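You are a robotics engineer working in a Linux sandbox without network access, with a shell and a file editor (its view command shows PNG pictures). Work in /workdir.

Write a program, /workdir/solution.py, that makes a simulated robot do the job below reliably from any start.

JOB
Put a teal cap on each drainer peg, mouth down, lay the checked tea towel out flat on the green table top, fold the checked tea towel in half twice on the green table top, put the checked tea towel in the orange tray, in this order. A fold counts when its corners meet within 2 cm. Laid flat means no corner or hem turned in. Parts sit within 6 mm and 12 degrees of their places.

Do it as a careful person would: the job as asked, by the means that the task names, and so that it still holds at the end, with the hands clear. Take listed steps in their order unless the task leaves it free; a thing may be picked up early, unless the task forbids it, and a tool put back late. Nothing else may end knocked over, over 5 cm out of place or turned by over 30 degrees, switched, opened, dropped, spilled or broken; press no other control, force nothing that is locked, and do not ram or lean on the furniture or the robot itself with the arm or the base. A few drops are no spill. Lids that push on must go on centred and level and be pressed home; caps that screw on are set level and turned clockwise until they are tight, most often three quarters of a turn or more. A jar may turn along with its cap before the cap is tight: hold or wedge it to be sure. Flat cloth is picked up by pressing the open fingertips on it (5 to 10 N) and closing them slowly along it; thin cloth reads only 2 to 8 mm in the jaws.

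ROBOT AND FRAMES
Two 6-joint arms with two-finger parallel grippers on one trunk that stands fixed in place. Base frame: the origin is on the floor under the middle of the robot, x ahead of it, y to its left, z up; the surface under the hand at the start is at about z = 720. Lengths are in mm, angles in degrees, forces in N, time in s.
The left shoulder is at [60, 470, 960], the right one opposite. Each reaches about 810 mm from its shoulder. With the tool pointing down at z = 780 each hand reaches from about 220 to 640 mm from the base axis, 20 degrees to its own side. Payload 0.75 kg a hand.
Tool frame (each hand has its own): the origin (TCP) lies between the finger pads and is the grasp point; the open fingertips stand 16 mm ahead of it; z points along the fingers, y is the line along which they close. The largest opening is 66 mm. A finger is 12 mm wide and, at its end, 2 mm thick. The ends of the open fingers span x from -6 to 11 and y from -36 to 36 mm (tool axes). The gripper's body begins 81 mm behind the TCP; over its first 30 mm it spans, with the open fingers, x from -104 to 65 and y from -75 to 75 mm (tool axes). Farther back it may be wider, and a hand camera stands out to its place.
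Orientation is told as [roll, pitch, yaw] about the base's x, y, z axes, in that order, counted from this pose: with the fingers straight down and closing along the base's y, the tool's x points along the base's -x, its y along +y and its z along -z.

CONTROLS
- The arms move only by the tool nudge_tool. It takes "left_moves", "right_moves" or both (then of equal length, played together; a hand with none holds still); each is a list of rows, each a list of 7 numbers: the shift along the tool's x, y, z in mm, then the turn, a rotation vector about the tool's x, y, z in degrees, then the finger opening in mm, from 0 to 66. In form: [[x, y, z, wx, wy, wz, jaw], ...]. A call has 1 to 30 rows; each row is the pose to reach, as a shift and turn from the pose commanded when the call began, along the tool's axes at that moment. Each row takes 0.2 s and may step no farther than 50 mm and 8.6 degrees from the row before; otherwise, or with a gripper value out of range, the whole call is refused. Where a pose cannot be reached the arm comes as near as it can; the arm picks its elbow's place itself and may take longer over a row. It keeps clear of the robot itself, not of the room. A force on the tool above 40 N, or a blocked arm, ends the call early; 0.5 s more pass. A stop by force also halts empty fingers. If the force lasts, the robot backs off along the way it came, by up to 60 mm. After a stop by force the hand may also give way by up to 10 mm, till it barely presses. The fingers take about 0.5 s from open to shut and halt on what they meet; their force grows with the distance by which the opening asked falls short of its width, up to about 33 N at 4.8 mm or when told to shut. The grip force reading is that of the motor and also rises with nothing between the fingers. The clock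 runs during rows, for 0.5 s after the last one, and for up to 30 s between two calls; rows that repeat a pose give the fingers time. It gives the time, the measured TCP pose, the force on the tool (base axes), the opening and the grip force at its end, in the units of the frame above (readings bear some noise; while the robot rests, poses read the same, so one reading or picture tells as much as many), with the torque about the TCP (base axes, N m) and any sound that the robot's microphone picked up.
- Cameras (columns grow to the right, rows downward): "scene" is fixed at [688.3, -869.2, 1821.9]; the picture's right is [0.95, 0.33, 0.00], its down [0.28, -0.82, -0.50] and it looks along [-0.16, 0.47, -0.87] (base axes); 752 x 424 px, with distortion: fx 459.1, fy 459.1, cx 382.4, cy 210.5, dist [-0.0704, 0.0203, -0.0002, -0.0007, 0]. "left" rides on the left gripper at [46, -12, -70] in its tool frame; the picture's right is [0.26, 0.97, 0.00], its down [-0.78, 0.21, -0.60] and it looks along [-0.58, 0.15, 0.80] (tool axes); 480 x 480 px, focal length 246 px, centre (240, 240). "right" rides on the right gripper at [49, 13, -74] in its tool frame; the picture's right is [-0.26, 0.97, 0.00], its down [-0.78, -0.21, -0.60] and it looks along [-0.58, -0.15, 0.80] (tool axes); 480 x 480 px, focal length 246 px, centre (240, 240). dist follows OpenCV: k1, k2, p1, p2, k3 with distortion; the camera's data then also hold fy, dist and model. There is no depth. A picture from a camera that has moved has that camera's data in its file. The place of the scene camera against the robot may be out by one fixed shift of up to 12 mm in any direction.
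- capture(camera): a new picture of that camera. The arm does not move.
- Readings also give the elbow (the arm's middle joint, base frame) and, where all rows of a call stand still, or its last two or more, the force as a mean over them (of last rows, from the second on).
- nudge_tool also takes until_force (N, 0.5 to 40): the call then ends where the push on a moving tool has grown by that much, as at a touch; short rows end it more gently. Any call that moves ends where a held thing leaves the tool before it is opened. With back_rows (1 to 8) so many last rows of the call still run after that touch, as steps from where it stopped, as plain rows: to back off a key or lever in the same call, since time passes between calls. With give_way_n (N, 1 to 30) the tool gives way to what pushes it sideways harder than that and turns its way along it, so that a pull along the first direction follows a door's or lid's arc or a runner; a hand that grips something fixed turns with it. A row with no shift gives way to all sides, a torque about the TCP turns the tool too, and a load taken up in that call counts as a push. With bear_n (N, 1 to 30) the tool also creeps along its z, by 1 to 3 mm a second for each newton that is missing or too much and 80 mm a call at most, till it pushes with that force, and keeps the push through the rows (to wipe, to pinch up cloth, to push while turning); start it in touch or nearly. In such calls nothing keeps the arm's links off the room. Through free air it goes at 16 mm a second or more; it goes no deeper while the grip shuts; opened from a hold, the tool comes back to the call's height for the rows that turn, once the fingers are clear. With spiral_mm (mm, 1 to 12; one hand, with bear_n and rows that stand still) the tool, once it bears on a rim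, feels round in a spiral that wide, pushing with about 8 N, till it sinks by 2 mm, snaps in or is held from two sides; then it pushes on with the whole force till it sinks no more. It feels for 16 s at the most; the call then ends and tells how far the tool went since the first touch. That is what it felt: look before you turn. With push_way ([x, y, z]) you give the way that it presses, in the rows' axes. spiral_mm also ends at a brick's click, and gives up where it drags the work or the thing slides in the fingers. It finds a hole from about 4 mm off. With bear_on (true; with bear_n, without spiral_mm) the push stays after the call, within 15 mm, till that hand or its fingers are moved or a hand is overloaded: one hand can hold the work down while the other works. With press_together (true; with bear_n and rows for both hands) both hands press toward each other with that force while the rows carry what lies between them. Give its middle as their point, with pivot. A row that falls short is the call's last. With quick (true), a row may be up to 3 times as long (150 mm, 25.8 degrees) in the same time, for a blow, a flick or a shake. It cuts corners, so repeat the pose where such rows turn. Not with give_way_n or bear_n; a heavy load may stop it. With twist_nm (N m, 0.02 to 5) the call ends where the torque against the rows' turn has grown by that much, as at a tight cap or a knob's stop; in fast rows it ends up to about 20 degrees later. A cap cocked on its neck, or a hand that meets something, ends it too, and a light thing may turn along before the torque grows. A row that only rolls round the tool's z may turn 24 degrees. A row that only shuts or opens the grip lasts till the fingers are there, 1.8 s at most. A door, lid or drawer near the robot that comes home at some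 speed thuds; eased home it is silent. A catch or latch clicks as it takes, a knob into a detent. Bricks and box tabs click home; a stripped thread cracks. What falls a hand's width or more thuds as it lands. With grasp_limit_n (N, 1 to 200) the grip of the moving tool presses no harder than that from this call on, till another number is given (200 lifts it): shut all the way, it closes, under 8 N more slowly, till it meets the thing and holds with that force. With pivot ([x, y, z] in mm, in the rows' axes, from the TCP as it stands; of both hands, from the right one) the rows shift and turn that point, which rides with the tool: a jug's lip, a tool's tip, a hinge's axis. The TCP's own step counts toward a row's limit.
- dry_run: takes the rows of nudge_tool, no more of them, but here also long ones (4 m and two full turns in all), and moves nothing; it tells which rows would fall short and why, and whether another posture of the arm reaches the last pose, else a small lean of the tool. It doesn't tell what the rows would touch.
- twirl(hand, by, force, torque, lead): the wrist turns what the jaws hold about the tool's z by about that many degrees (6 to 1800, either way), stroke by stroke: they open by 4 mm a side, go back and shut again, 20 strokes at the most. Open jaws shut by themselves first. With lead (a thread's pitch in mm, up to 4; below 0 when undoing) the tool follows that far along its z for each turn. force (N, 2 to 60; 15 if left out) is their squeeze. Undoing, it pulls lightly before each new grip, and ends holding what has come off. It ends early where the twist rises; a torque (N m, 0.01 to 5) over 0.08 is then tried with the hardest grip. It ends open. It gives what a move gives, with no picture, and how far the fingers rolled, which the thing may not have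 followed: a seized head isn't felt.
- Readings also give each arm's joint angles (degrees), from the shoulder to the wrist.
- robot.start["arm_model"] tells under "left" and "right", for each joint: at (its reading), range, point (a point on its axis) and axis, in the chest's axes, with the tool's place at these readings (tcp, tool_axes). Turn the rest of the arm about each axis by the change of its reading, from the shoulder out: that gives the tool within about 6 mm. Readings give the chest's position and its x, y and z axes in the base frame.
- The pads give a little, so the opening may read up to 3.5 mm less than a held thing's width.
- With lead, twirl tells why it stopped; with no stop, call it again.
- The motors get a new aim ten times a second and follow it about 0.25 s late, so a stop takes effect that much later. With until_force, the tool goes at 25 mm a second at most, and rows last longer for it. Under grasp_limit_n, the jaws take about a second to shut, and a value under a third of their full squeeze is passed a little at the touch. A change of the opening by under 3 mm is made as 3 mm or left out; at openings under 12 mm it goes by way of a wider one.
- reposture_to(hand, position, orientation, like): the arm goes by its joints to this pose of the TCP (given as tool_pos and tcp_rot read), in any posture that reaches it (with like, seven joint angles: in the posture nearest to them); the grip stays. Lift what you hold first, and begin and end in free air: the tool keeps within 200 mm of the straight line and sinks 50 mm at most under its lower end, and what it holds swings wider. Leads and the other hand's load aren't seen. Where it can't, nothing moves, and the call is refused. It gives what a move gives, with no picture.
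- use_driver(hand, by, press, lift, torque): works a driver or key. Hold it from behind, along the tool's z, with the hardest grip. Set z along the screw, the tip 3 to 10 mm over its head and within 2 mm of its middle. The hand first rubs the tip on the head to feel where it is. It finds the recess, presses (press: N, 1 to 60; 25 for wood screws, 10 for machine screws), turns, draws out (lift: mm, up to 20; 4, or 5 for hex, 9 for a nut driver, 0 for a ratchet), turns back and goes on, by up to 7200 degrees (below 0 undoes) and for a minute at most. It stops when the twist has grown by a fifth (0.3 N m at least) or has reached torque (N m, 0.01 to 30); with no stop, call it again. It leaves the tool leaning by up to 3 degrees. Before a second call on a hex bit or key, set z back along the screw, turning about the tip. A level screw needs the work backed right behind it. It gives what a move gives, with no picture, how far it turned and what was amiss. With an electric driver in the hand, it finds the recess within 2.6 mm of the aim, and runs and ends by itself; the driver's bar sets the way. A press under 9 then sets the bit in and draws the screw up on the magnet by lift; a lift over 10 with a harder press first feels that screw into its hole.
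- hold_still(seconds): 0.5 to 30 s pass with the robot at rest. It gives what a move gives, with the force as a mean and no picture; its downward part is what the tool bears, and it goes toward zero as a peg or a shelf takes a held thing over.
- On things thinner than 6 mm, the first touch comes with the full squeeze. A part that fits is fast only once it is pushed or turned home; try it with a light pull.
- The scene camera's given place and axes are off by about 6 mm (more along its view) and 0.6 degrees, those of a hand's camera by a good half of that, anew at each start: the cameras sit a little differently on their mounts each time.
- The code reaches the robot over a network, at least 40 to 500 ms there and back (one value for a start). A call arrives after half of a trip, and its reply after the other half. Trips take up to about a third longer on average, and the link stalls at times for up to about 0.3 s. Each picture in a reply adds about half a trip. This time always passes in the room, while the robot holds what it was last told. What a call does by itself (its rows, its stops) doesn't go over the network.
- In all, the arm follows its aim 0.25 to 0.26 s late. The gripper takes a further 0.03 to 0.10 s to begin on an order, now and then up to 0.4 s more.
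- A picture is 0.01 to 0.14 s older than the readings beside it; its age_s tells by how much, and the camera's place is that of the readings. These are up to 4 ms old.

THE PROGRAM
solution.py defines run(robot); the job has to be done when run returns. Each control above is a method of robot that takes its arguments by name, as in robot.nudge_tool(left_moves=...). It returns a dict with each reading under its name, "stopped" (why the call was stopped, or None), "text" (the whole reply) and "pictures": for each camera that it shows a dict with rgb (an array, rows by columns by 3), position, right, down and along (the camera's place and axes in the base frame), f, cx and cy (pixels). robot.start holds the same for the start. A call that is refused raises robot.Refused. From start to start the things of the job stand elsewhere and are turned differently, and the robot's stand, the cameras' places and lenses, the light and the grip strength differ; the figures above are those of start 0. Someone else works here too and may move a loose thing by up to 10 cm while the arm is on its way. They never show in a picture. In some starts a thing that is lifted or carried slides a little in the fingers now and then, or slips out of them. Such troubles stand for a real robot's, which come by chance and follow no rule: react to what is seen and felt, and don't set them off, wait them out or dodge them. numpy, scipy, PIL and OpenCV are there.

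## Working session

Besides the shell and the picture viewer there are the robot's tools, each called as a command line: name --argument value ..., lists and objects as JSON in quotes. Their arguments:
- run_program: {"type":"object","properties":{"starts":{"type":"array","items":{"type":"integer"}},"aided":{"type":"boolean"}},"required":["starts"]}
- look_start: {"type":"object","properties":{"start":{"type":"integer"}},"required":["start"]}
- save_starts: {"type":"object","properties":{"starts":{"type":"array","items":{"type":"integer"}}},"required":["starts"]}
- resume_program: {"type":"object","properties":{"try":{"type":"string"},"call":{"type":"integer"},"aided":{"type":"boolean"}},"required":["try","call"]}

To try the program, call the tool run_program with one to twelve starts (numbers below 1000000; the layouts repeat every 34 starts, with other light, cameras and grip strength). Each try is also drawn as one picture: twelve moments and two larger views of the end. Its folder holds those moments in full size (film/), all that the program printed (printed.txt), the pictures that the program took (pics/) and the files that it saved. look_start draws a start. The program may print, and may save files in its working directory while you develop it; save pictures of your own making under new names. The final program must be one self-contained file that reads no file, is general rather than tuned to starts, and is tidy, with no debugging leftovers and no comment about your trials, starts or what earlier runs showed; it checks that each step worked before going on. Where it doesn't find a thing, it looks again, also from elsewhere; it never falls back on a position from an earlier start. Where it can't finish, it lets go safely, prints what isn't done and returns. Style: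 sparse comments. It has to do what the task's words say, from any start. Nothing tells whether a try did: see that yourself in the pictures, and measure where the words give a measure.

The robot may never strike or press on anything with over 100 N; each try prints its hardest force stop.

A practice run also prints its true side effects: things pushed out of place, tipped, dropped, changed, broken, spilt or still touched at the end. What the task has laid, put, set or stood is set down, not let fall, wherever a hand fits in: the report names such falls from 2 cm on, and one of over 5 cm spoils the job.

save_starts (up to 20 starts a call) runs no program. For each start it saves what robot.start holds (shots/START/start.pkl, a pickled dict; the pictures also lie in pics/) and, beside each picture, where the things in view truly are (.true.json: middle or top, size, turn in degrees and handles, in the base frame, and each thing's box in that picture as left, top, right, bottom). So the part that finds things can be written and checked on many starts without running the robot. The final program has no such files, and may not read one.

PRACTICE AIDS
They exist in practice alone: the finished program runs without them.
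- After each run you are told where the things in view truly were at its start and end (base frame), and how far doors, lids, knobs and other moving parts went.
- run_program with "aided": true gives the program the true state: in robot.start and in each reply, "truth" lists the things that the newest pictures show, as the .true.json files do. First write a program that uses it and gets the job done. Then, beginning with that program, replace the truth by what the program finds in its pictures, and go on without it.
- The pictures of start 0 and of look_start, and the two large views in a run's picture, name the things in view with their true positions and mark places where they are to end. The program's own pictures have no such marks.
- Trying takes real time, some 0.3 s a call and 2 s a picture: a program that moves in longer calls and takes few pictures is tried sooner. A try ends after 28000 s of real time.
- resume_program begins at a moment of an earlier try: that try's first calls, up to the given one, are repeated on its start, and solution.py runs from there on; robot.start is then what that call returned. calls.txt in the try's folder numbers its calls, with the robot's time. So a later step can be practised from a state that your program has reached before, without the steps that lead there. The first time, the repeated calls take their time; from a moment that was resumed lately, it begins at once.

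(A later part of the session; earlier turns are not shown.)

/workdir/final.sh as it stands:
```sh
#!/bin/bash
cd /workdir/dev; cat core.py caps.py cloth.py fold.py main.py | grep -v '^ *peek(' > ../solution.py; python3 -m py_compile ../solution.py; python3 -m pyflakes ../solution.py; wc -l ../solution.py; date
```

View /workdir/v/m.png

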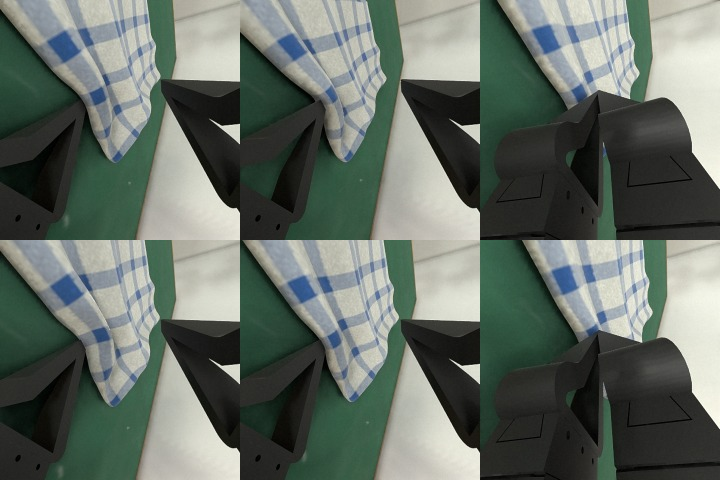

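```bash
cd /workdir; echo "{}" > dev/variants.txt; ./final.sh 2>/dev/null; awk 'length>125' solution.py; grep -n "peek\|open(\|pickle\|truth" solution.py; sed -n 1,420p solution.py
```

```text
1591 ../solution.py
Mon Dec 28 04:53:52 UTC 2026
133:    """Joint model of one arm, with the offsets that lie between its readings and the truth."""
"""Caps onto the drainer pegs, then the tea towel: laid flat, folded twice, put in the tray."""
import itertools

import cv2
import numpy as np
from scipy.ndimage import binary_fill_holes, distance_transform_edt, map_coordinates
from scipy.optimize import least_squares, minimize
from scipy.spatial.transform import Rotation

SIDES = ('left', 'right')
UP = np.array([0., 0., 1.])
TABLE_Z = 720.
TABLE_SIZE = (580., 1180.)
BOARD_Z = 728.
BOARD_SIZE = (170., 300.)
TRAY_Z, TRAY_RIM = 724., 750.
TRAY_SIZE = (300., 230.)
TIP = np.array([3.7, 0., 16.])
BODY = np.array(list(itertools.product((-104, 65), (-75, 75), (-81, -111)))) - TIP
DEADBAND = np.array([.27, .35, .42, .15, .1, .25])
STIFFNESS = np.array([60., 265., 227., 15., 37., 15.])


class Trouble(Exception):
    pass


# ---------------------------------------------------------------- geometry

def norm(v):
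    return np.linalg.norm(v, axis=-1)


def unit(v):
    v = np.asarray(v, float)
    return v / np.maximum(norm(v), 1e-9)[..., None]


def heading(deg):
    return np.array([np.cos(np.radians(deg)), np.sin(np.radians(deg))])


def bearing(v):
    return np.degrees(np.arctan2(v[1], v[0]))


def wrap(deg, period=360):
    return (deg + period / 2) % period - period / 2


def across(v):
    return np.stack([-v[..., 1], v[..., 0]], -1)


def at_height(xy, z):
    xy = np.asarray(xy, float)[..., :2]
    return np.concatenate([xy, np.broadcast_to(z, xy.shape[:-1])[..., None]], -1)


def turn(rotvec):
    return cv2.Rodrigues(np.radians(np.asarray(rotvec, float)))[0]


def rotvec(R):
    return Rotation.from_matrix(R).as_rotvec(degrees=True)


def frame(p=(0, 0, 0), R=np.eye(3)):
    T = np.eye(4)
    T[:3, :3], T[:3, 3] = R, p
    return T


def nudged(x):
    return frame(x[:3], turn(x[3:6]))


def apply(T, points):
    return np.asarray(points, float) @ T[:3, :3].T + T[:3, 3]


def shifted(T, by):
    return frame(T[:3, 3] + by, T[:3, :3])


def pose(p, yaw=0., lean=0., roll=0.):
    """Fingertip pose: the camera faces along yaw, and the fingers lean that way from the vertical."""
    return frame(p, turn([0, 0, yaw]) @ turn([0, -lean, 0]) @ turn([roll, 0, 0]) @ np.diag([-1., 1., -1.]))


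def blend(A, B, t):
    R = turn(t * rotvec(B[:3, :3] @ A[:3, :3].T)) @ A[:3, :3]
    return frame(A[:3, 3] + t * (B[:3, 3] - A[:3, 3]), R)


def rectangle(place, size):
    u = heading(place[2])
    signs = np.array([[-1, -1], [1, -1], [1, 1], [-1, 1]])
    return np.array(place[:2]) + (signs * size / 2) @ np.array([u, across(u)])


def depth_inside(points, corners):
    """How far points lie within a convex, counter-clockwise polygon (below 0: outside)."""
    inward = across(unit(np.roll(corners, -1, 0) - corners))
    return ((np.asarray(points)[..., None, :2] - corners) * inward).sum(-1).min(-1)


def sample(image, uv, outside=0.):
    return map_coordinates(image, [uv[..., 1], uv[..., 0]], order=1, cval=outside)


def disc(radius):
    return cv2.getStructuringElement(cv2.MORPH_ELLIPSE, (2 * radius + 1,) * 2)


def morph(mask, op, radius):
    return cv2.morphologyEx(mask.astype(np.uint8), op, disc(radius)) > 0


def blobs(mask, least):
    count, labels, stats, _ = cv2.connectedComponentsWithStats(mask.astype(np.uint8), connectivity=4)
    order = sorted(range(1, count), key=lambda i: -stats[i, 4])
    return [labels == i for i in order if stats[i, 4] >= least]


def pixels(mask):
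    return np.argwhere(mask)[:, ::-1].astype(float)


# ---------------------------------------------------------------- arms

class Arm:
    """Joint model of one arm, with the offsets that lie between its readings and the truth."""
    JOINTS = [0, 1, 3, 4, 5, 6]

    def __init__(self, side, start):
        model = start['arm_model'][side]
        chest = np.array(start['chest position'])
        self.side = side
        self.rest = np.array(model['at'])[self.JOINTS]
        self.limits = np.array(model['range'])[self.JOINTS]
        self.axes = unit(np.array(model['axis'])[self.JOINTS])
        self.points = np.array(model['point'])[self.JOINTS] + chest
        self.tool = frame(model['tcp'] + chest, Rotation.from_matrix(np.array(model['tool_axes']).T).as_matrix())
        self.shoulder = self.points[1]
        self.error = np.zeros(15)
        self.mount_error = np.zeros(6)
        self.mount = None
        self.jaw = 66.
        self.q = self.rest
        self.read(start)
        self.aim = self.q.copy()
        self.goal = self.tip()
        self.parked = pose([330, 420 if side == 'left' else -420, 900])

    def chain(self, q):
        T, axes, points = np.eye(4), [], []
        for axis, point, angle in zip(self.axes, self.points, q - self.rest):
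            axes.append(T[:3, :3] @ axis)
            points.append(apply(T, point))
            R = turn(axis * angle)
            T = T @ frame(point - R @ point, R)
        return T @ self.tool, np.array(axes), np.array(points)

    def true_tool(self, q, error=None):
        error = self.error if error is None else error
        offsets = error[:6].copy()
        if error[12:].any():
            T, _, points = self.chain(q)
            outward = unit((points[4] - self.shoulder)[:2])
            offsets[[1, 2, 4]] += error[12:] * ((T[:2, 3] - points[[1, 2, 4], :2]) @ outward) / 300
        R = turn(error[9:12])
        return frame(self.shoulder - R @ self.shoulder + error[6:9], R) @ self.chain(q + offsets)[0]

    def tip(self, q=None):
        return self.true_tool(self.q if q is None else q) @ frame(TIP)

    def bulk(self):
        """Convex lumps that together cover the arm."""
        tool, points = self.true_tool(self.q), self.chain(self.q)[2]
        spine = np.r_[points[[1, 2, 4]], [apply(tool, [0, 0, -130])]]
        cube = np.array(list(itertools.product((-1, 1), repeat=3)))
        lumps = [bead + 42 * cube for a, b in zip(spine, spine[1:]) for bead in np.linspace(a, b, 5)]
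        lumps.append(apply(tool, cube * [90, 78, 45] + [-20, 0, -120]))
        return lumps + [apply(tool, finger_points(FINGER_HULL, sign, self.width)) for sign in (-1, 1)]

    def solve(self, goal, q, as_read=False):
        """Joint readings, found from q on, that bring the fingertips to the goal; None if there are none."""
        for _ in range(40):
            tool, axes, points = self.chain(q if as_read else q + self.error[:6])
            T = tool if as_read else self.tip(q)
            miss = np.r_[goal[:3, 3] - T[:3, 3], 200 * np.radians(rotvec(goal[:3, :3] @ T[:3, :3].T))]
            if norm(miss) < .05:
                inside = (q > self.limits[:, 0] + 2) & (q < self.limits[:, 1] - 2)
                return q if as_read or (inside.all() and q[2] > 10) else None
            J = np.r_[np.cross(axes, T[:3, 3] - points).T, 200 * axes.T]
            step = np.degrees(np.linalg.solve(J.T @ J + 4 * np.eye(6), J.T @ miss))
            q = q + step * min(1, 20 / np.abs(step).max())
        return None

    def overreach(self, T):
        """By how much the wrist lies too far out for the arm's length or the shoulder's stop."""
        wrist = T[:3, 3] - 216 * T[:3, 2] - self.shoulder
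        return max(norm(wrist) - 572, np.hypot(max(norm(wrist[:2]) - 300, 0), min(wrist[2] - 57, 0)) - 288)

    def eased(self, T, axis=None):
        """Swings the hand about its fingertips, about the axis if one is given, as far as the reach asks."""
        if axis is None:
            axis = np.cross(unit(at_height(T[:3, 3] - self.shoulder, 0)), UP)
        for angle, sign in itertools.product(range(42), (1, -1)):
            swung = frame(T[:3, 3], turn(axis * sign * angle) @ T[:3, :3])
            if self.overreach(swung) < 0:
                return swung
        raise Trouble('the %s hand cannot reach %s' % (self.side, T[:3, 3].round()))

    def read(self, reply):
        name = self.side + '_'
        angles = np.array(reply[name + 'joint angles'])[self.JOINTS]
        T = self.chain(angles)[0]
        T[:3, 3] = reply[name + 'tool_pos']
        fine = self.solve(T, angles, as_read=True)
        self.q = angles if fine is None or np.abs(fine - angles).max() > .3 else fine
        self.width = reply[name + 'width']

    def joint_path(self, poses):
        q, path = self.q, []
        for T in poses:
            q = self.solve(T, q)
            if q is None:
                raise Trouble('the %s hand cannot reach %s' % (self.side, T[:3, 3].round()))
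            path.append(q)

    def aims(self, path):
        """Commands that lead each joint by what its friction holds it back."""
        lead, last, aims = np.clip(self.aim - self.q, -DEADBAND, DEADBAND), self.q, []
        for q in path:
            moving = np.abs(q - last) > DEADBAND / 3
            lead = np.where(moving, np.sign(q - last) * DEADBAND, lead)
            last = np.where(moving, q, last)
            aims.append(q + lead)
        return aims

    def strain(self, q, force):
        """By how much the commands must lead the joints for the fingertips to push with that force."""
        tool, axes, points = self.chain(q)
        return np.degrees(np.cross(axes, apply(tool, TIP) - points) @ force / 1000 / STIFFNESS)

    def rows(self, aims, jaws):
        back = np.linalg.inv(self.chain(self.aim)[0])
        steps = [back @ self.chain(q)[0] for q in aims]
        return [[*map(float, T[:3, 3]), *map(float, rotvec(T[:3, :3])), float(jaw)] for T, jaw in zip(steps, jaws)]


class Hands:
    """Moves one or both hands; poses are those of the point between the fingertips."""

    def __init__(self, robot):
        self.robot = robot
        self.arms = {side: Arm(side, robot.start) for side in SIDES}

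    def __getitem__(self, side):
        return self.arms[side]

    def send(self, aims, jaws=None, free=True, **options):
        jaws = {s: (jaws or {}).get(s, [self[s].jaw] * len(aims[s])) for s in aims}
        reply = self.robot.nudge_tool(**{s + '_moves': self[s].rows(aims[s], jaws[s]) for s in aims}, **options)
        for side, arm in self.arms.items():
            before = arm.q
            arm.read(reply)
            if side in aims:
                arm.jaw = jaws[side][-1]
                arm.aim = arm.q.copy() if reply['stopped'] else aims[side][-1]
                if free:
                    lead = np.clip(arm.aim - arm.q, -2 * DEADBAND, 2 * DEADBAND)
                    arm.aim = arm.q + np.where(np.abs(arm.q - before) > .2, (lead + np.sign(lead) * DEADBAND) / 2, lead)
        return reply

    def follow(self, paths, step=30., jaws=None, settle=0.):
        """Runs the hands together through their lists of poses, easing in and out."""
        keys = {s: [self[s].tip()] + list(path) for s, path in paths.items()}
        legs = [max(max(norm(k[i + 1][:3, 3] - k[i][:3, 3]) / step,
                        norm(rotvec(k[i + 1][:3, :3] @ k[i][:3, :3].T)) / 6, 1e-3) for k in keys.values())
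                for i in range(len(next(iter(keys.values()))) - 1)]
        marks = np.r_[0, np.cumsum(legs)]
        speeds = np.ones(int(np.ceil(marks[-1])) + 1)
        speeds[[0, -1]] = .5
        places = np.interp(np.cumsum(speeds) / speeds.sum() * marks[-1], marks, np.arange(len(marks)))
        aims = {}
        for side, k in keys.items():
            poses = [blend(k[min(int(t), len(legs) - 1)], k[min(int(t) + 1, len(legs))], t - min(int(t), len(legs) - 1))
                     for t in places]
            aims[side] = self[side].aims(self[side].joint_path(poses))
        ease = int(max(norm(self[s].tip(a[0])[:3, 3] - self[s].tip(self[s].aim)[:3, 3]) for s, a in aims.items()) / 36)
        aims = {s: [*np.linspace(self[s].aim, a[0], ease + 2)[1:-1], *a] for s, a in aims.items()}
        for i in range(0, len(places) + ease, 30):
            part = {s: a[i:i + 30] for s, a in aims.items()}
            reply = self.send(part, {s: [w] * len(part[s]) for s, w in (jaws or {}).items()})
            astray = max(norm(self[s].tip()[:3, 3] - self[s].tip(part[s][-1])[:3, 3]) for s in part)
            if reply['stopped'] or astray > 45:
                raise Trouble('a move was cut short: %s' % reply['stopped'])
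        for side in keys:
            self[side].goal = keys[side][-1]
        if settle:
            self.settle(list(keys), settle)

    def move(self, side, goal, step=30., jaw=None, settle=0.):
        self.follow({side: [goal]}, step, None if jaw is None else {side: jaw}, settle)

    def settle(self, sides, within):
        for _ in range(5):
            aims = {}
            for arm in map(self.arms.get, sides):
                off = (arm.goal[:3, 3] - arm.tip()[:3, 3]) * [1, 1, .5]
                if norm(off) > within:
                    miss = arm.joint_path([shifted(arm.tip(), off)])[0] - arm.q
                    lead = np.sign(miss) * np.maximum(np.sign(miss) * (arm.aim - arm.q), .6 * DEADBAND)
                    aims[arm.side] = [np.where(np.abs(miss) > .07, arm.q + miss + lead, arm.aim)] * 2
            if not aims:
                return
            self.send(aims)

    def press(self, goals, force):
        """Lowers the fingertips onto the goals and leaves them pressing down there."""
        aims = {}
        for side, goal in goals.items():
            arm = self[side]
            way = [blend(arm.tip(), goal, t) for t in (.3, .6, .85, 1)]
            aims[side] = arm.aims(arm.joint_path(way))
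            aims[side] += [aims[side][-1] + t * arm.strain(aims[side][-1], -force * UP) for t in (.4, .8, 1, 1)]
            arm.goal = goal
        return self.send(aims, free=False)

    def drag(self, paths, forces, jaws=None):
        """Runs the hands through one pose a row, each pressing down with its force; False if they were stopped."""
        aims = {s: [q + self[s].strain(q, -forces[s] * UP) for q in self[s].aims(self[s].joint_path(path + path[-1:]))]
                for s, path in paths.items()}
        for i in range(0, len(next(iter(aims.values()))), 30):
            widths = {s: [*w, w[-1]][i:i + 30] for s, w in (jaws or {}).items()}
            if self.send({s: a[i:i + 30] for s, a in aims.items()}, widths, free=False)['stopped']:
                return False
        return True

    def rise(self, sides, by):
        self.follow({s: [shifted(self[s].tip(), by * UP)] for s in sides}, 15)

    def park(self, *sides):
        self.follow({s: [self[s].parked] for s in sides}, 40, dict.fromkeys(sides, 66))

    def set_jaws(self, widths, rows=1, free=True, **options):
        aims = {s: [self[s].aim] * (rows + 1) for s in widths}
        jaws = {s: [*np.linspace(self[s].jaw, w, rows + 1)[1:], w] for s, w in widths.items()}
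        return self.send(aims, jaws, free, **options)

    def set_down(self):
        """Lowers what the hands hold till it touches, and opens them."""
        aims = {}
        for side, arm in self.arms.items():
            if arm.jaw == 0 and arm.width > 1:
                T = arm.tip()
                room = max(min(T[2, 3], apply(T, BODY)[:, 2].min()) - TABLE_Z - 6, 0)
                aims[side] = arm.aims(arm.joint_path([arm.eased(shifted(T, -h * UP)) for h in np.linspace(0, room, 20)]))
        if aims:
            self.send(aims, until_force=15)
            self.set_jaws({s: min(self[s].width + 20, 66) for s in aims}, 3)

    def back_out(self):
        """Draws the fingers out along their length and lifts the hands."""
        backs = {s: arm.tip() @ frame([0, 0, -40]) for s, arm in self.arms.items() if arm.tip()[2, 3] < 840}
        if backs:
            self.follow({s: [self[s].eased(shifted(T, h * UP)) for h in (10, 110)] for s, T in backs.items()}, 15)

    def unwind(self):
        """Parks the hands by their joints, however the wrists are turned."""
        paths = {s: np.linspace(arm.q, arm.solve(arm.parked, arm.rest), 60) for s, arm in self.arms.items()}
        for part in (slice(30), slice(30, 60)):
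            self.send({s: path[part] for s, path in paths.items()}, {s: [66] * 30 for s in paths})


# ---------------------------------------------------------------- pictures

def finger_points(local, sign, width):
    return (np.array(local, float) + [0, width / 2, 0]) * [1, sign, 1]


def finger_outline(width):
    """Points on the edges of the fingers that the hand's camera sees against the room, and their directions."""
    edges = [([8.3, 3, 16], [17.1, 19, -25], np.linspace(.08, .6, 12)),
             ([-1, 0, 16], [8.3, 0, 16], np.linspace(.2, .8, 6)),
             ([-20.5, 5, -40], [-1, 0, 16], np.linspace(.1, .95, 16))]
    points, ways = [], []
    for sign, (a, b, shares) in itertools.product((-1, 1), edges):
        a, b = finger_points([a, b], sign, width)
        points += [a + t * (b - a) for t in shares]
        ways += [-sign * unit(b - a)] * len(shares)
    return np.array(points), np.array(ways)


FINGER_HULL = [[-2, -1, 17], [9.3, -1, 17], [9.3, 4, 17], [19, 20, -25], [24, 32, -48], [22, 45, -52],
               [-29, 5, -60], [-29, 50, -60], [-25, 0, -75]]


class View:
    """One picture, with its camera's pose and its colours sorted."""

    def __init__(self, name, picture, arm=None):
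        self.name, self.arm = name, arm
        self.rgb = picture['rgb']
        axes = np.c_[picture['right'], picture['down'], picture['along']]
        self.given = frame(picture['position'], Rotation.from_matrix(axes).as_matrix())
        self.T = self.given
        self.given_f = self.f = np.array([picture['f'], picture.get('fy', picture['f'])], float)
        self.centre = np.array([picture['cx'], picture['cy']]) - .5
        self.dist = np.array(picture.get('dist', np.zeros(5)), float)
        self.hidden = np.zeros(self.rgb.shape[:2], bool)
        if arm:
            self.q, self.width = arm.q.copy(), arm.width
        self.smooth = cv2.GaussianBlur(self.rgb.astype(np.float32), (0, 0), 1.)
        self.sort_colours()
```

```bash
cd /workdir; sed -n '420,/^# ---.* towel/p' solution.py | head -c 29000
```

```text
    def sort_colours(self):
        r, g, b = np.moveaxis(np.log(self.smooth + 4), -1, 0)
        self.verdant, self.cool = 2 * g - r - b, b - r
        self.bright = self.smooth.max(2)
        felt = (self.verdant > .5) & (np.abs(self.cool - .15) < .4) & (self.bright > 30)
        self.felt_bright = 80.
        if felt.sum() > 4000:
            self.cool = self.cool - np.median(self.cool[felt]) + .17
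            self.felt_bright = np.median(self.bright[felt])
        self.green = (self.verdant > .4) & (np.abs(self.cool - .13) < .33) & (self.bright > 15)
        self.teal = (self.verdant > .55) & (self.cool > .5) & (self.bright > 25)
        self.orange = (self.cool < -1.) & (self.verdant < .5) & (self.bright > 40)
        self.wood = (self.cool < -.3) & (self.cool > -1.05) & (np.abs(self.verdant - .2) < .25) & (self.bright > 40)
        self.pale = (self.cool > -.45) & (np.abs(self.verdant) < .27) & (self.bright > .5 * self.felt_bright)
        self.blue = (self.cool > .22) & (self.verdant < .25) & (self.bright > .6 * self.felt_bright)

    def project(self, points, T=None, f=None):
        T = self.T if T is None else T
        local = (np.asarray(points, float) - T[:3, 3]) @ T[:3, :3]
        flat = local[..., :2] / np.maximum(local[..., 2:], 1.)
        if self.dist.any():
            k1, k2, p1, p2, k3 = self.dist
            x, y = flat[..., 0], flat[..., 1]
            r2 = np.minimum(x * x + y * y, 2.)
            tangential = np.stack([2 * p1 * x * y + p2 * (r2 + 2 * x * x), p1 * (r2 + 2 * y * y) + 2 * p2 * x * y], -1)
            flat = flat * (1 + r2 * (k1 + r2 * (k2 + r2 * k3)))[..., None] + tangential
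        return flat * (self.f if f is None else f) + self.centre

    def rays(self, uv):
        flat = (np.asarray(uv, float) - self.centre) / self.f
        if self.dist.any():
            flat = cv2.undistortPoints(flat.reshape(-1, 1, 2), np.eye(3), self.dist).reshape(flat.shape)
        return at_height(flat, 1.) @ self.T[:3, :3].T

    def ground(self, uv, z=TABLE_Z):
        rays = self.rays(uv)
        return (self.T[:3, 3] + rays * ((z - self.T[2, 3]) / np.minimum(rays[..., 2:], -1e-3)))[..., :2]

    def sees(self, points):
        ahead = (np.asarray(points) - self.T[:3, 3]) @ self.T[:3, 2] > 10
        return ahead & (sample(self.hidden.astype(np.float32), self.project(points), 1.) < .01)

    def normals(self, points, ways, T=None):
        uv = self.project(points, T)
        return uv, across(unit(self.project(points + ways, T) - uv))

    def mask_fingers(self):
        T = self.arm.mount @ nudged(self.arm.mount_error)
        mask = np.zeros(self.hidden.shape, np.uint8)
        for sign in (-1, 1):
            uv = self.project(finger_points(FINGER_HULL, sign, self.width), T)
            cv2.fillConvexPoly(mask, cv2.convexHull(np.clip(uv, -9000, 9000).astype(np.int32)), 1)
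        mask[int(.86 * len(mask)):] = 1
        self.hidden = morph(mask, cv2.MORPH_DILATE, 2)

    def mask_arm(self, arm):
        mask = np.zeros(self.hidden.shape, np.uint8)
        for lump in arm.bulk():
            ahead = (lump - self.T[:3, 3]) @ self.T[:3, 2] > 15
            if ahead.sum() > 2:
                uv = np.clip(self.project(lump[ahead]), -9000, 9000)
                cv2.fillConvexPoly(mask, cv2.convexHull(uv.astype(np.int32)), 1)
        self.hidden = self.hidden | morph(mask, cv2.MORPH_DILATE, 2)


class Plan:
    """A level grid onto which pictures are projected."""

    def __init__(self, corners, margin, step):
        self.low, self.step = np.min(corners, 0)[:2] - margin, step
        axes = map(np.arange, self.low, np.max(corners, 0)[:2] + margin, (step, step))
        self.points = np.stack(np.meshgrid(*axes), -1)

    def of(self, view, image, z):
        points = at_height(self.points, z)
        uv = view.project(points).astype(np.float32)
        return cv2.remap(image.astype(np.float32), uv, None, cv2.INTER_LINEAR), view.sees(points)

    def at(self, image, xy):
        return sample(image, (xy - self.low) / self.step)

    def vote(self, views, verdict, z):
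        """The verdict (1, -1, or 0 for none) on each point, led by the view that shows it sharpest."""
        votes = 0.
        for view in views:
            value, seen = self.of(view, verdict(view), z)
            rays = at_height(self.points, z) - view.T[:3, 3]
            votes = votes + seen * value * (view.f[0] * rays[..., 2] / norm(rays) ** 2) ** 6
        return np.sign(votes) * (np.abs(votes) > 1e-6)

    def fit(self, verdicts, size):
        """Centre and angle of the rectangle of that size whose verdicts add up to most."""
        verdicts = verdicts.astype(np.float32)
        middle, steps = np.median(self.points[verdicts > 0], 0), np.arange(-420, 420, 3.)

        def best_at(angle):
            u = heading(angle)
            grid = middle + steps[None, :, None] * u + steps[:, None, None] * across(u)
            sums = cv2.boxFilter(self.at(verdicts, grid), -1, tuple(int(s / 6) * 2 + 1 for s in size), normalize=False)
            return sums.max(), *grid.reshape(-1, 2)[sums.argmax()], angle

        rough = max(map(best_at, range(-90, 90, 4)))[3]
        return np.array(max(map(best_at, rough + np.arange(-3, 3.1, .5)))[1:])


def steepest(image, uv, normals, reach):
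    """Where the image rises most along each normal, and by how much."""
    steps = np.arange(-reach - .75, reach + .76, .25)
    values = sample(image, uv[:, None] + steps[:, None] * normals[:, None], np.nan)
    rise = np.nan_to_num(values[:, 6:] - values[:, :-6], nan=-1e3)
    best = rise.argmax(1)
    inner = (best > 0) & (best < rise.shape[1] - 1) & np.isfinite(values).all(1)
    return uv + steps[best + 3][:, None] * normals, np.where(inner, rise.max(1), 0.)


# ---------------------------------------------------------------- calibration

class Rig:
    """Finds the table, the draining board and the true poses of arms and cameras from the edges they show."""
    ARM_SPREAD = [.7, .7, .7, 3, 2, 3, 4, 4, 4, .4, .4, .4, .3, .3, .3]
    MOUNT_SPREAD = [5, 5, 5, .35, .35, .35]
    SCENE_SPREAD = [10, 10, 14, .6, .6, .6, 1.]

    def __init__(self, robot, hands):
        self.robot, self.hands = robot, hands
        self.table, self.board, self.tray = np.zeros((3, 3))
        self.scene_error = np.zeros(7)
        self.views, self.finger_edges = [], {}
        self.prior = None

    def look(self, name, learn=False):
        picture = self.robot.capture(camera=name)['pictures'][name]
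        arm = self.hands.arms.get(name)
        view = View(name, picture, arm)
        if arm:
            view.mount = np.linalg.inv(arm.chain(view.q)[0]) @ view.given
            if arm.mount is None:
                arm.mount = view.mount
        self.place(view)
        for other in self.hands.arms.values():
            if other is not arm and self.finger_edges:
                view.mask_arm(other)
        if learn and arm:
            self.refine(view)
        return view

    def place(self, view):
        view.T, view.f = self.camera(view, self.packed())
        if view.arm:
            view.mask_fingers()

    def packed(self):
        arms = [np.r_[self.hands[s].error, self.hands[s].mount_error] for s in SIDES]
        return np.r_[arms[0], arms[1], self.scene_error, self.table, self.board]

    def unpack(self, x):
        for side, part in zip(SIDES, (x[:21], x[21:42])):
            self.hands[side].error, self.hands[side].mount_error = part[:15], part[15:]
        self.scene_error, self.table, self.board = x[42:49], x[49:52], x[52:55]

    def camera(self, view, x):
        if not view.arm:
            return view.given @ nudged(x[42:48]), view.given_f * (1 + x[48] / 100)
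        part = x[21 * SIDES.index(view.name):]
        return view.arm.true_tool(view.q, part[:15]) @ view.mount @ nudged(part[15:21]), view.given_f

    @staticmethod
    def lines(x):
        """Ends of the table's and the board's edges; seen from above, the green lies on their left."""
        table = at_height(rectangle(x[49:52], TABLE_SIZE), TABLE_Z)
        board = at_height(rectangle(x[52:55], BOARD_SIZE)[::-1], BOARD_Z)
        return np.r_[table, board], np.r_[np.roll(table, -1, 0), np.roll(board, -1, 0)]

    def outline(self):
        return rectangle(self.table, TABLE_SIZE)

    def guess_table(self, view):
        felt = blobs(morph(view.green, cv2.MORPH_OPEN, 2), 400)
        if not felt:
            return False
        low, high = np.percentile(view.ground(pixels(np.any(felt, 0))), [.1, 99.9], axis=0)
        self.table = np.array([high[0] - TABLE_SIZE[0] / 2, (low[1] + high[1]) / 2, 0.])
        return abs(high[1] - low[1] - TABLE_SIZE[1]) < 90

    def guess_board(self, view):
        wood = pixels((view.wood | view.teal) & ~view.hidden)
        wood = wood[depth_inside(view.ground(wood), self.outline()) > 20].astype(int)
        mask = np.zeros(view.wood.shape, bool)
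        mask[wood[:, 1], wood[:, 0]] = True
        for blob in blobs(morph(mask, cv2.MORPH_OPEN, 3), 800):
            centre, size, angle = cv2.minAreaRect(view.ground(pixels(blob), BOARD_Z).astype(np.float32))
            if np.abs(np.sort(size) - BOARD_SIZE).max() < 45:
                self.board = np.r_[centre, wrap(angle + (0 if size[0] < size[1] else 90), 180)]
                return True
        return False

    def survey(self):
        hands = self.hands
        self.unpack(np.zeros_like(self.packed()))
        self.finger_edges = {}
        table = board = False
        for right in ([330, -400, 1020], [300, -560, 1000], [420, -250, 1020], [230, -330, 1050]):
            hands.follow({'left': [pose([330, 260, 980], 0, -15)], 'right': [pose(right, 0, -20)]}, 40)
            scene, above = self.look('scene'), self.look('right')
            table = table or self.guess_table(scene)
            board = table and (self.guess_board(scene) or self.guess_board(above))
            if board:
                break
        else:
            raise Trouble('the table and the draining board are not in sight')
        self.views = [scene, above, self.look('left')]
        t, b = at_height(self.table, TABLE_Z), at_height(self.board, TABLE_Z)
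        for left, right in ((pose(t + [-150, 400, 150], 50), pose(b + [20, -20, 150], 60)),
                            (pose(t + [-20, 300, 120], -35, 25), pose(b + [-30, 0, 90], 0)),
                            (pose(t + [-160, 220, 140], -75, 5), pose(b + [30, 0, 150], -60)),
                            (pose(t + [-110, 400, 170], -150, -10), pose(b + [50, 230, 130], 55, 25)),
                            (pose(t + [-140, 440, 110], -20, 0), pose(b + [130, 120, 180], 150, -10))):
            hands.follow({'left': [left], 'right': [right]}, 40)
            self.views += [self.look(side) for side in SIDES]
        if np.median(self.calibrate()) > 1.5:
            raise Trouble('the cameras do not agree on the table')
        if not self.locate_tray(self.views):
            raise Trouble('the tray is not in sight')

    def locate_tray(self, views):
        plan = Plan(self.outline(), 0, 2.)
        orange = plan.vote(views, lambda view: view.orange * 1. - view.green, TRAY_RIM)
        orange[depth_inside(plan.points, self.outline()) < 20] = 0
        if (orange > 0).sum() * plan.step ** 2 < .3 * np.prod(TRAY_SIZE):
            return False
        self.tray = plan.fit(orange, TRAY_SIZE)
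        return True

    def tray_in_place(self, views):
        plan = Plan(rectangle(self.tray, TRAY_SIZE), 0, 3.)
        bare = plan.vote(views, lambda view: view.green * 2. - 1, TRAY_RIM) > 0
        return (bare & (depth_inside(plan.points, rectangle(self.tray, TRAY_SIZE)) > 8)).sum() * plan.step ** 2 < 400

    def fit_fingers(self, side):
        views = [v for v in self.views if v.name == side]
        arm, view = self.hands[side], views[0]
        light = np.sqrt(np.mean([np.minimum(v.bright, 140) for v in views], 0))
        points, ways = finger_outline(view.width)
        _, normals = view.normals(points, ways, arm.mount)
        shifts = np.array(list(itertools.product(np.arange(-15, 15.1, 1.5), repeat=3)))
        uv = view.project(points - (shifts @ arm.mount[:3, :3].T)[:, None], arm.mount)
        score = np.clip(sample(light, uv + 2.5 * normals) - sample(light, uv - 2.5 * normals), -2, 2).mean(1)
        arm.mount_error = np.r_[shifts[score.argmax()], 0, 0, 0]
        uv, normals = view.normals(points, ways, arm.mount @ nudged(arm.mount_error))
        self.finger_edges[side] = view, points, steepest(light ** 2, uv, normals, 4)[0], normals

    def match_roughly(self, view, gate):
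        """Pairs the wooden rims of the green with the nearest edge of the model that faces the same way."""
        soft = cv2.GaussianBlur(view.green.astype(np.float32), (0, 0), 2)
        uv = pixels(view.green & ~morph(view.green, cv2.MORPH_ERODE, 1) & ~view.hidden)[::3]
        outward = -unit(np.stack([sample(cv2.Sobel(soft, -1, *d), uv) for d in ((1, 0), (0, 1))], -1))
        wood, green = view.wood.astype(np.float32), view.green.astype(np.float32)
        keep = np.max([sample(wood, uv + d * outward) for d in (2, 3, 5)], 0) > .5
        keep &= sample(green, uv - 5 * outward) > .5
        uv, outward = uv[keep], outward[keep]
        line, share, points, ways = self.edge_samples(view, 4)
        if not len(uv) or not len(line):
            return line[:0], share[:0], uv[:0], uv[:0]
        model, normals = view.normals(points, ways)
        gaps = norm(uv[:, None] - model) + 1e4 * (outward @ normals.T < .9)
        nearest, keep = gaps.argmin(1), gaps.min(1) < gate
        nearest = nearest[keep]
        return line[nearest], share[nearest], uv[keep], normals[nearest]

    def edge_samples(self, view, spacing):
        starts, ends = self.lines(self.packed())
        counts = (norm(ends - starts) / spacing).astype(int)
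        line = np.repeat(np.arange(8), counts)
        share = np.concatenate([np.linspace(.01, .99, n) for n in counts])
        points = starts[line] + share[:, None] * (ends - starts)[line]
        keep = (points - view.T[:3, 3]) @ view.T[:3, 2] > 30
        keep &= np.abs(view.project(points) - view.centre).max(1) < 1.3 * view.centre.max()
        return line[keep], share[keep], points[keep], unit(ends - starts)[line[keep]]

    def match_finely(self, view, reach):
        line, share, points, ways = self.edge_samples(view, 3)
        uv, normals = view.normals(points, ways)
        apart = np.diff(np.floor(np.cumsum(np.r_[0, norm(np.diff(uv, axis=0))]) / 6), prepend=-1) > 0
        found, rise = steepest(view.smooth[..., 0], uv, normals, reach)
        wood, green = view.wood.astype(np.float32), view.green.astype(np.float32)
        side_on = (line > 3) & (((view.T[:3, 3] - points)[:, :2] * across(ways)).sum(1) > 0)
        keep = apart & (rise > 4) & view.sees(points) & ~side_on
        keep &= np.max([sample(wood, found + d * normals) for d in (1.5, 2.5)], 0) > .5
        keep &= np.max([sample(green, found - d * normals) for d in (4, 8, 12)], 0) > .5
        return line[keep], share[keep], found[keep], normals[keep]

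    def edge_misses(self, view, match, x):
        line, share, uv, normals = match
        starts, ends = self.lines(x)
        points = starts[line] + share[:, None] * (ends - starts)[line]
        return ((view.project(points, *self.camera(view, x)) - uv) * normals).sum(1)

    def adjust(self, views, matches, tolerance, fingers=()):
        """Weighs the matches against what was known before; gives the new estimate and its information matrix."""
        x, (mean, information) = self.packed(), self.prior

        def finger_misses(side, x):
            view, points, uv, normals = self.finger_edges[side]
            T = view.arm.mount @ nudged(x[21 * SIDES.index(side) + 15:])
            return 2 * ((view.project(points, T) - uv) * normals).sum(1)

        terms = [(lambda x, v=v, m=m: self.edge_misses(v, m, x), v.name, tolerance, .4 / max(tolerance, 1))
                 for v, m in zip(views, matches) if len(m[0])]
        terms += [(lambda x, s=s: finger_misses(s, x), s, 2., 1.) for s in fingers]
        columns = {'left': range(21), 'right': range(21, 42), 'scene': range(42, 49)}
        for _ in range(2):
            H, g = information, information @ (x - mean)
            for misses, name, scale, weight in terms:
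                r = misses(x)
                J = np.zeros((len(r), len(x)))
                for i in [*columns[name], *range(49, 55)]:
                    J[:, i] = (misses(x + .01 * np.eye(len(x))[i]) - r) / .01
                w = weight ** 2 / (1 + (r / scale) ** 2)
                H, g = H + J.T @ (w[:, None] * J), g + J.T @ (w * r)
            x = x - np.linalg.solve(H, g)
        self.unpack(x)
        for view in views:
            self.place(view)
        return x, H

    def refine(self, view):
        """Takes one more view into the fit, since the arms' errors differ with their posture."""
        for reach in (8, 4):
            self.adjust([view], [self.match_finely(view, reach)], reach / 2)
        self.prior = self.adjust([view], [self.match_finely(view, 3)], 1.)

    def calibrate(self):
        """Fits everything to the views gathered so far; gives the usual miss of their edges in pixels."""
        spread = np.r_[(self.ARM_SPREAD + self.MOUNT_SPREAD) * 2, self.SCENE_SPREAD, 1e4, 1e4, 1., 1e4, 1e4, 1e3]
        self.prior = 0 * spread, np.diag(spread ** -2.)
        for side in SIDES:
            self.fit_fingers(side)
        for view in self.views:
            self.place(view)
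        for gate in (55, 40, 25, 12):
            self.adjust(self.views, [self.match_roughly(v, gate) for v in self.views], gate / 4, SIDES)
        for reach in (5, 3):
            matches = [self.match_finely(v, reach) for v in self.views]
            fit = self.adjust(self.views, matches, 1., SIDES)
        self.prior = fit
        for arm in self.hands.arms.values():
            arm.goal = arm.tip()
        return [np.median(np.abs(self.edge_misses(v, m, self.packed()))) if len(m[0]) > 10 else np.inf
                for v, m in zip(self.views, matches)]


# ---------------------------------------------------------------- caps

CAP_RADIUS, CAP_HEIGHT = 14., 13.
PEG_TOP, PEG_RADIUS, PEG_PITCH = 764., 9., 50.
SEAT_Z = PEG_TOP + 1.2 - CAP_HEIGHT / 2
DRAINER_SIZE, DRAINER_Z = (260., 60.), 740.
RIMS = np.array([[*13.5 * heading(a), z] for a in range(0, 360, 10) for z in (-6., 6.2)])
LEVEL, IN_HAND, ANYHOW = [20, 20, .01, .01, .01], [5, 1, .7, .01, .01], [20, 20, 20, 60, 60]


def cap_edges(view, T, reach):
    """Points on the outline of a cap at T that the view can see, and the teal edges near them."""
    ends = RIMS[cv2.convexHull(view.project(apply(T, RIMS)).astype(np.float32), returnPoints=False)[:, 0]]
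    sides = np.roll(ends, -1, 0) - ends
    counts = np.maximum(norm(sides) // 2.3, 1).astype(int)
    points = np.concatenate([a + np.outer(np.arange(.5, n) / n, side) for a, side, n in zip(ends, sides, counts)])
    uv, inward = view.normals(apply(T, points), unit(np.repeat(sides, counts, 0)) @ T[:3, :3].T)
    scale = view.f[0] / norm(T[:3, 3] - view.T[:3, 3])
    found, rise = steepest(view.cool, uv, inward, np.ceil(reach * scale))
    seen = view.sees(apply(T, points))
    return points[seen], found[seen], inward[seen] / scale, rise[seen] > .15


def fit_cap(views, T, spread):
    """The pose near T that fits a cap's outline in the views, and the share of the outline that they confirm."""
    guess, x = T, np.zeros(5)

    def posed(x):
        return guess @ nudged([*x * spread, 0])

    def misses(x):
        return np.concatenate([((view.project(apply(posed(x), points)) - found) * inward).sum(1)
                               for view, (points, found, inward, _) in zip(views, edges)])

    for reach in (6, 4, 2.5, 2):
        edges = [cap_edges(view, posed(x), reach) for view in views]
        clear = np.concatenate([e[3] for e in edges])
        if clear.sum() < 10:
            return guess, 0.
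        for _ in range(3):
            r = misses(x)
            J = np.transpose([(misses(x + 1e-3 * d) - r) / 1e-3 for d in np.eye(5)])
            w = clear / (1 + (3 * r / reach) ** 2)
            x = x - np.linalg.solve(J.T @ (w[:, None] * J) + np.eye(5), J.T @ (w * r) + x)
    return posed(x), np.mean(clear / (1 + misses(x) ** 4))


def hollowness(view, T):
    """How much darker than its border the middle of the cap's upper face looks."""
    def shade(radius):
        ring = apply(T, at_height(radius * heading(np.arange(0, 360, 15)).T, CAP_HEIGHT / 2))
        return sample(view.smooth[..., 1], view.project(ring))
    return 1 - np.percentile(shade(6), 30) / max(np.percentile(shade(12.5), 60), 1)


def teal_spots(view):
    return [pixels(blob).mean(0) for blob in blobs(morph(morph(view.teal, cv2.MORPH_CLOSE, 3), cv2.MORPH_OPEN, 1), 25)]


def peg_likeness(views, plan):
    """High where the views agree on a light disc, or a cap, at the height of the pegs' tops."""
    offsets = np.stack(np.meshgrid(*[np.arange(-12, 12.1, plan.step)] * 2), -1)
    ring = np.exp(-(norm(offsets) - PEG_RADIUS) ** 2 / 1.5)
    ring /= ring.sum()
    total, weight = 0., .3
    for view in views:
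        shade, seen = plan.of(view, np.log(view.smooth.sum(2) + 10), PEG_TOP)
        slope = np.stack(np.gradient(shade, plan.step)[::-1], -1) / .03
        slope *= (seen / np.maximum(norm(slope), 1))[..., None]
        total = total - sum(cv2.filter2D(slope[..., k], -1, ring * unit(offsets)[..., k]) for k in (0, 1))
        weight = weight + cv2.filter2D(seen.astype(np.float32), -1, ring)
    return total / weight


def peg_row(place):
    return place[..., None, :2] + PEG_PITCH * np.arange(-2, 3)[:, None] * heading(place[..., 2]).T[..., None, :]


def find_pegs(views, area):
    plan = Plan(area, 30, 1.)
    likeness = peg_likeness(views, plan)
    peaks = (likeness == cv2.dilate(likeness, disc(6))) & (likeness > .2)
    places = np.array([[*p, a] for p in plan.points[peaks] for a in np.arange(0, 180, .5)]).reshape(-1, 3)
    if not len(places):
        return None, 0.
    best = places[plan.at(likeness, peg_row(places)).sum(1).argmax()]
    best = minimize(lambda x: -plan.at(likeness, peg_row(best + x)).sum(), np.zeros(3), method='Powell').x + best
    return peg_row(best), plan.at(likeness, peg_row(best))


class Caps:
    LOOKOUTS = [([40, 40, 185], 15, -15), ([110, 0, 150], 15, -15), ([-30, 0, 170], 15, -15), ([40, -130, 190], 15, -10),
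                ([30, 200, 220], 15, -15), ([220, 0, 230], 15, -5)]

    def __init__(self, hands, rig):
        self.hands, self.rig, self.arm = hands, rig, hands['right']
        self.pegs = None

    def locate_pegs(self):
        views = [v for v in self.rig.views if v.name == 'right']
        for offset, yaw, lean in self.LOOKOUTS:
            self.pegs, likeness = find_pegs(views, rectangle(self.rig.board, BOARD_SIZE))
            if np.min(likeness) > .25:
                return
            views.append(self.look_from(offset, yaw, lean))
        raise Trouble('the pegs are not in sight')

    def follow_pegs(self, view, free):
        """Shifts the row to where this view shows its free pegs; False if it does not show them."""
        plan = Plan(self.pegs, 25, .5)
        likeness = peg_likeness([view], plan)
        pegs = self.pegs[free]
        pegs = pegs[view.sees(at_height(pegs, PEG_TOP))]
        shifts = np.array(list(itertools.product(np.arange(-4, 4.1, .25), repeat=2)))
        score = plan.at(likeness, pegs + shifts[:, None]).sum(1) / max(len(pegs), 1)
        if score.max() > .2:
            self.pegs = self.pegs + .7 * shifts[score.argmax()]
        return score.max() > .2

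    def look_from(self, offset, yaw, lean):
        self.hands.move('right', pose(at_height(self.rig.board, TABLE_Z) + offset, yaw, lean), 40, 66)
        return self.rig.look('right')

    def floor(self, xy):
        drainer = np.r_[self.pegs[2], bearing(self.pegs[4] - self.pegs[0])]
        for place, size, z in ((drainer, DRAINER_SIZE, DRAINER_Z), (self.rig.board, BOARD_SIZE, BOARD_Z),
                               (self.rig.tray, TRAY_SIZE, TRAY_Z)):
            if depth_inside(xy, rectangle(place, size)) > 0:
                return z
        return TABLE_Z

    def covered(self, view):
        """The pegs whose tops are teal in this view."""
        tops = at_height(self.pegs[:, None] + 5 * heading(np.arange(0, 360, 30)).T, PEG_TOP + 1)
        teal = sample(view.teal.astype(np.float32), view.project(tops)) * view.sees(tops)
        return set(np.flatnonzero(teal.mean(1) > .6).tolist())

    def loose_in(self, view):
        """The middles of the caps that lie mouth down off the pegs."""
        loose = []
        for spot in teal_spots(view):
            if norm(self.pegs - view.ground(spot, PEG_TOP)).min() > CAP_RADIUS:
                z = self.floor(view.ground(spot, BOARD_Z + CAP_HEIGHT)) + CAP_HEIGHT / 2
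                T, share = fit_cap([view], frame(at_height(view.ground(spot, z + 5), z)), LEVEL)
                if share > .55 and hollowness(view, T) < .2:
                    loose.append(T[:3, 3])
        return loose

    def take_stock(self):
        capped, loose = set(), []
        for lookout in self.LOOKOUTS:
            view = self.look_from(*lookout)
            capped |= self.covered(view)
            loose += [c for c in self.loose_in(view) if all(norm(c - known) > 15 for known in loose)]
            if len(capped) + len(loose) >= len(self.pegs):
                break
        return [i for i in range(len(self.pegs)) if i not in capped], loose

    def roomy_yaw(self, cap, others):
        """The way to close on a cap that keeps the open fingers farthest from everything else."""
        def room(yaw):
            fingers = cap[:2] + np.outer([-24, 24], heading(yaw + 90))
            clear = [norm(fingers - p[:2]).min() - CAP_RADIUS for p in [*others, *self.pegs] if norm(p[:2] - cap[:2]) > 15]
            step = max(self.floor(p + d) for p in fingers for d in rectangle(np.zeros(3), (12, 12))) > cap[2] - 5.5
            return min(*clear, 15) - 20 * step - abs(yaw) / 30
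        return max(range(-90, 91, 10), key=room)

    def pick(self, cap, others):
        for _ in range(3):
            yaw = self.roomy_yaw(cap, others)
            self.hands.move('right', pose(cap + 52 * UP, yaw), 30, 46)
            others = self.loose_in(self.rig.look('right'))
            if not others:
                return False
            before, cap = cap, min(others, key=lambda c: norm(c - cap))
            if norm(cap - before) < 8:
                break
        else:
            return False
        self.hands.move('right', pose(cap + 13 * UP, yaw), 15, settle=1.2)
        seen = self.loose_in(self.rig.look('right'))
        if any(norm(c - cap) < 4 for c in seen):
            self.hands.move('right', pose(cap - 3 * UP, yaw), 8, settle=1.2)
            self.hands.set_jaws({'right': 0}, grasp_limit_n=15)
            if self.holding():
                return True
        self.let_go()
        return False

    def holding(self):
        return 21 < self.arm.width < 31

    def let_go(self):
        self.hands.set_jaws({'right': 42}, 3)
        self.hands.rise(['right'], 45)

    def held(self, view):
        """The pose of the cap in the hand, in the fingertips' frame."""
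        usual = frame([0, 0, -3], np.diag([-1., 1., -1.]))
        T, share = fit_cap([view], self.arm.tip() @ usual, IN_HAND)
        return np.linalg.inv(self.arm.tip()) @ T if share > .45 else usual

    def lower_onto(self, seat):
        """Lowers the cap toward its seat; False if its rim stands on the peg."""
        self.hands.move('right', shifted(seat, 16 * UP), 8, settle=1.2)
        for height in (5, 2):
            self.hands.move('right', shifted(seat, height * UP), 3)
            above = self.arm.tip()[2, 3] - seat[2, 3]
            if above < 7.5:
                self.hands.move('right', shifted(self.arm.tip(), -above * UP), 4)
                return True
        return False

    def put(self, peg, free):
        """Seats the held cap on the peg, or else sets it down where it was."""
        picked = self.arm.tip()
        for _ in range(4):
            lifted = self.arm.tip()
            lifted[2, 3] = PEG_TOP + 16
            self.hands.follow({'right': [lifted, pose([*self.pegs[peg] + [20, 0], PEG_TOP + 16])]}, 20)
            view = self.rig.look('right')
            if not self.holding():
                break
            self.follow_pegs(view, free)
            if self.lower_onto(frame([*self.pegs[peg], SEAT_Z]) @ np.linalg.inv(self.held(view))):
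                break
        else:
            self.hands.follow({'right': [shifted(self.arm.tip(), 12 * UP), shifted(picked, 52 * UP), picked]}, 12)
        self.let_go()

    def run(self):
        self.hands.park('left')
        self.locate_pegs()
        for _ in range(12):
            free, loose = self.take_stock()
            if not free:
                return
            if not loose:
                raise Trouble('no 
```

```bash
cd /workdir; sed -i 's/between its readings and the truth\./between its readings and its real pose./' dev/core.py; ./final.sh 2>/dev/null; cp solution.py dev/final_080.py
```

```text
1591 ../solution.py
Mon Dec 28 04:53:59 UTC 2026
```

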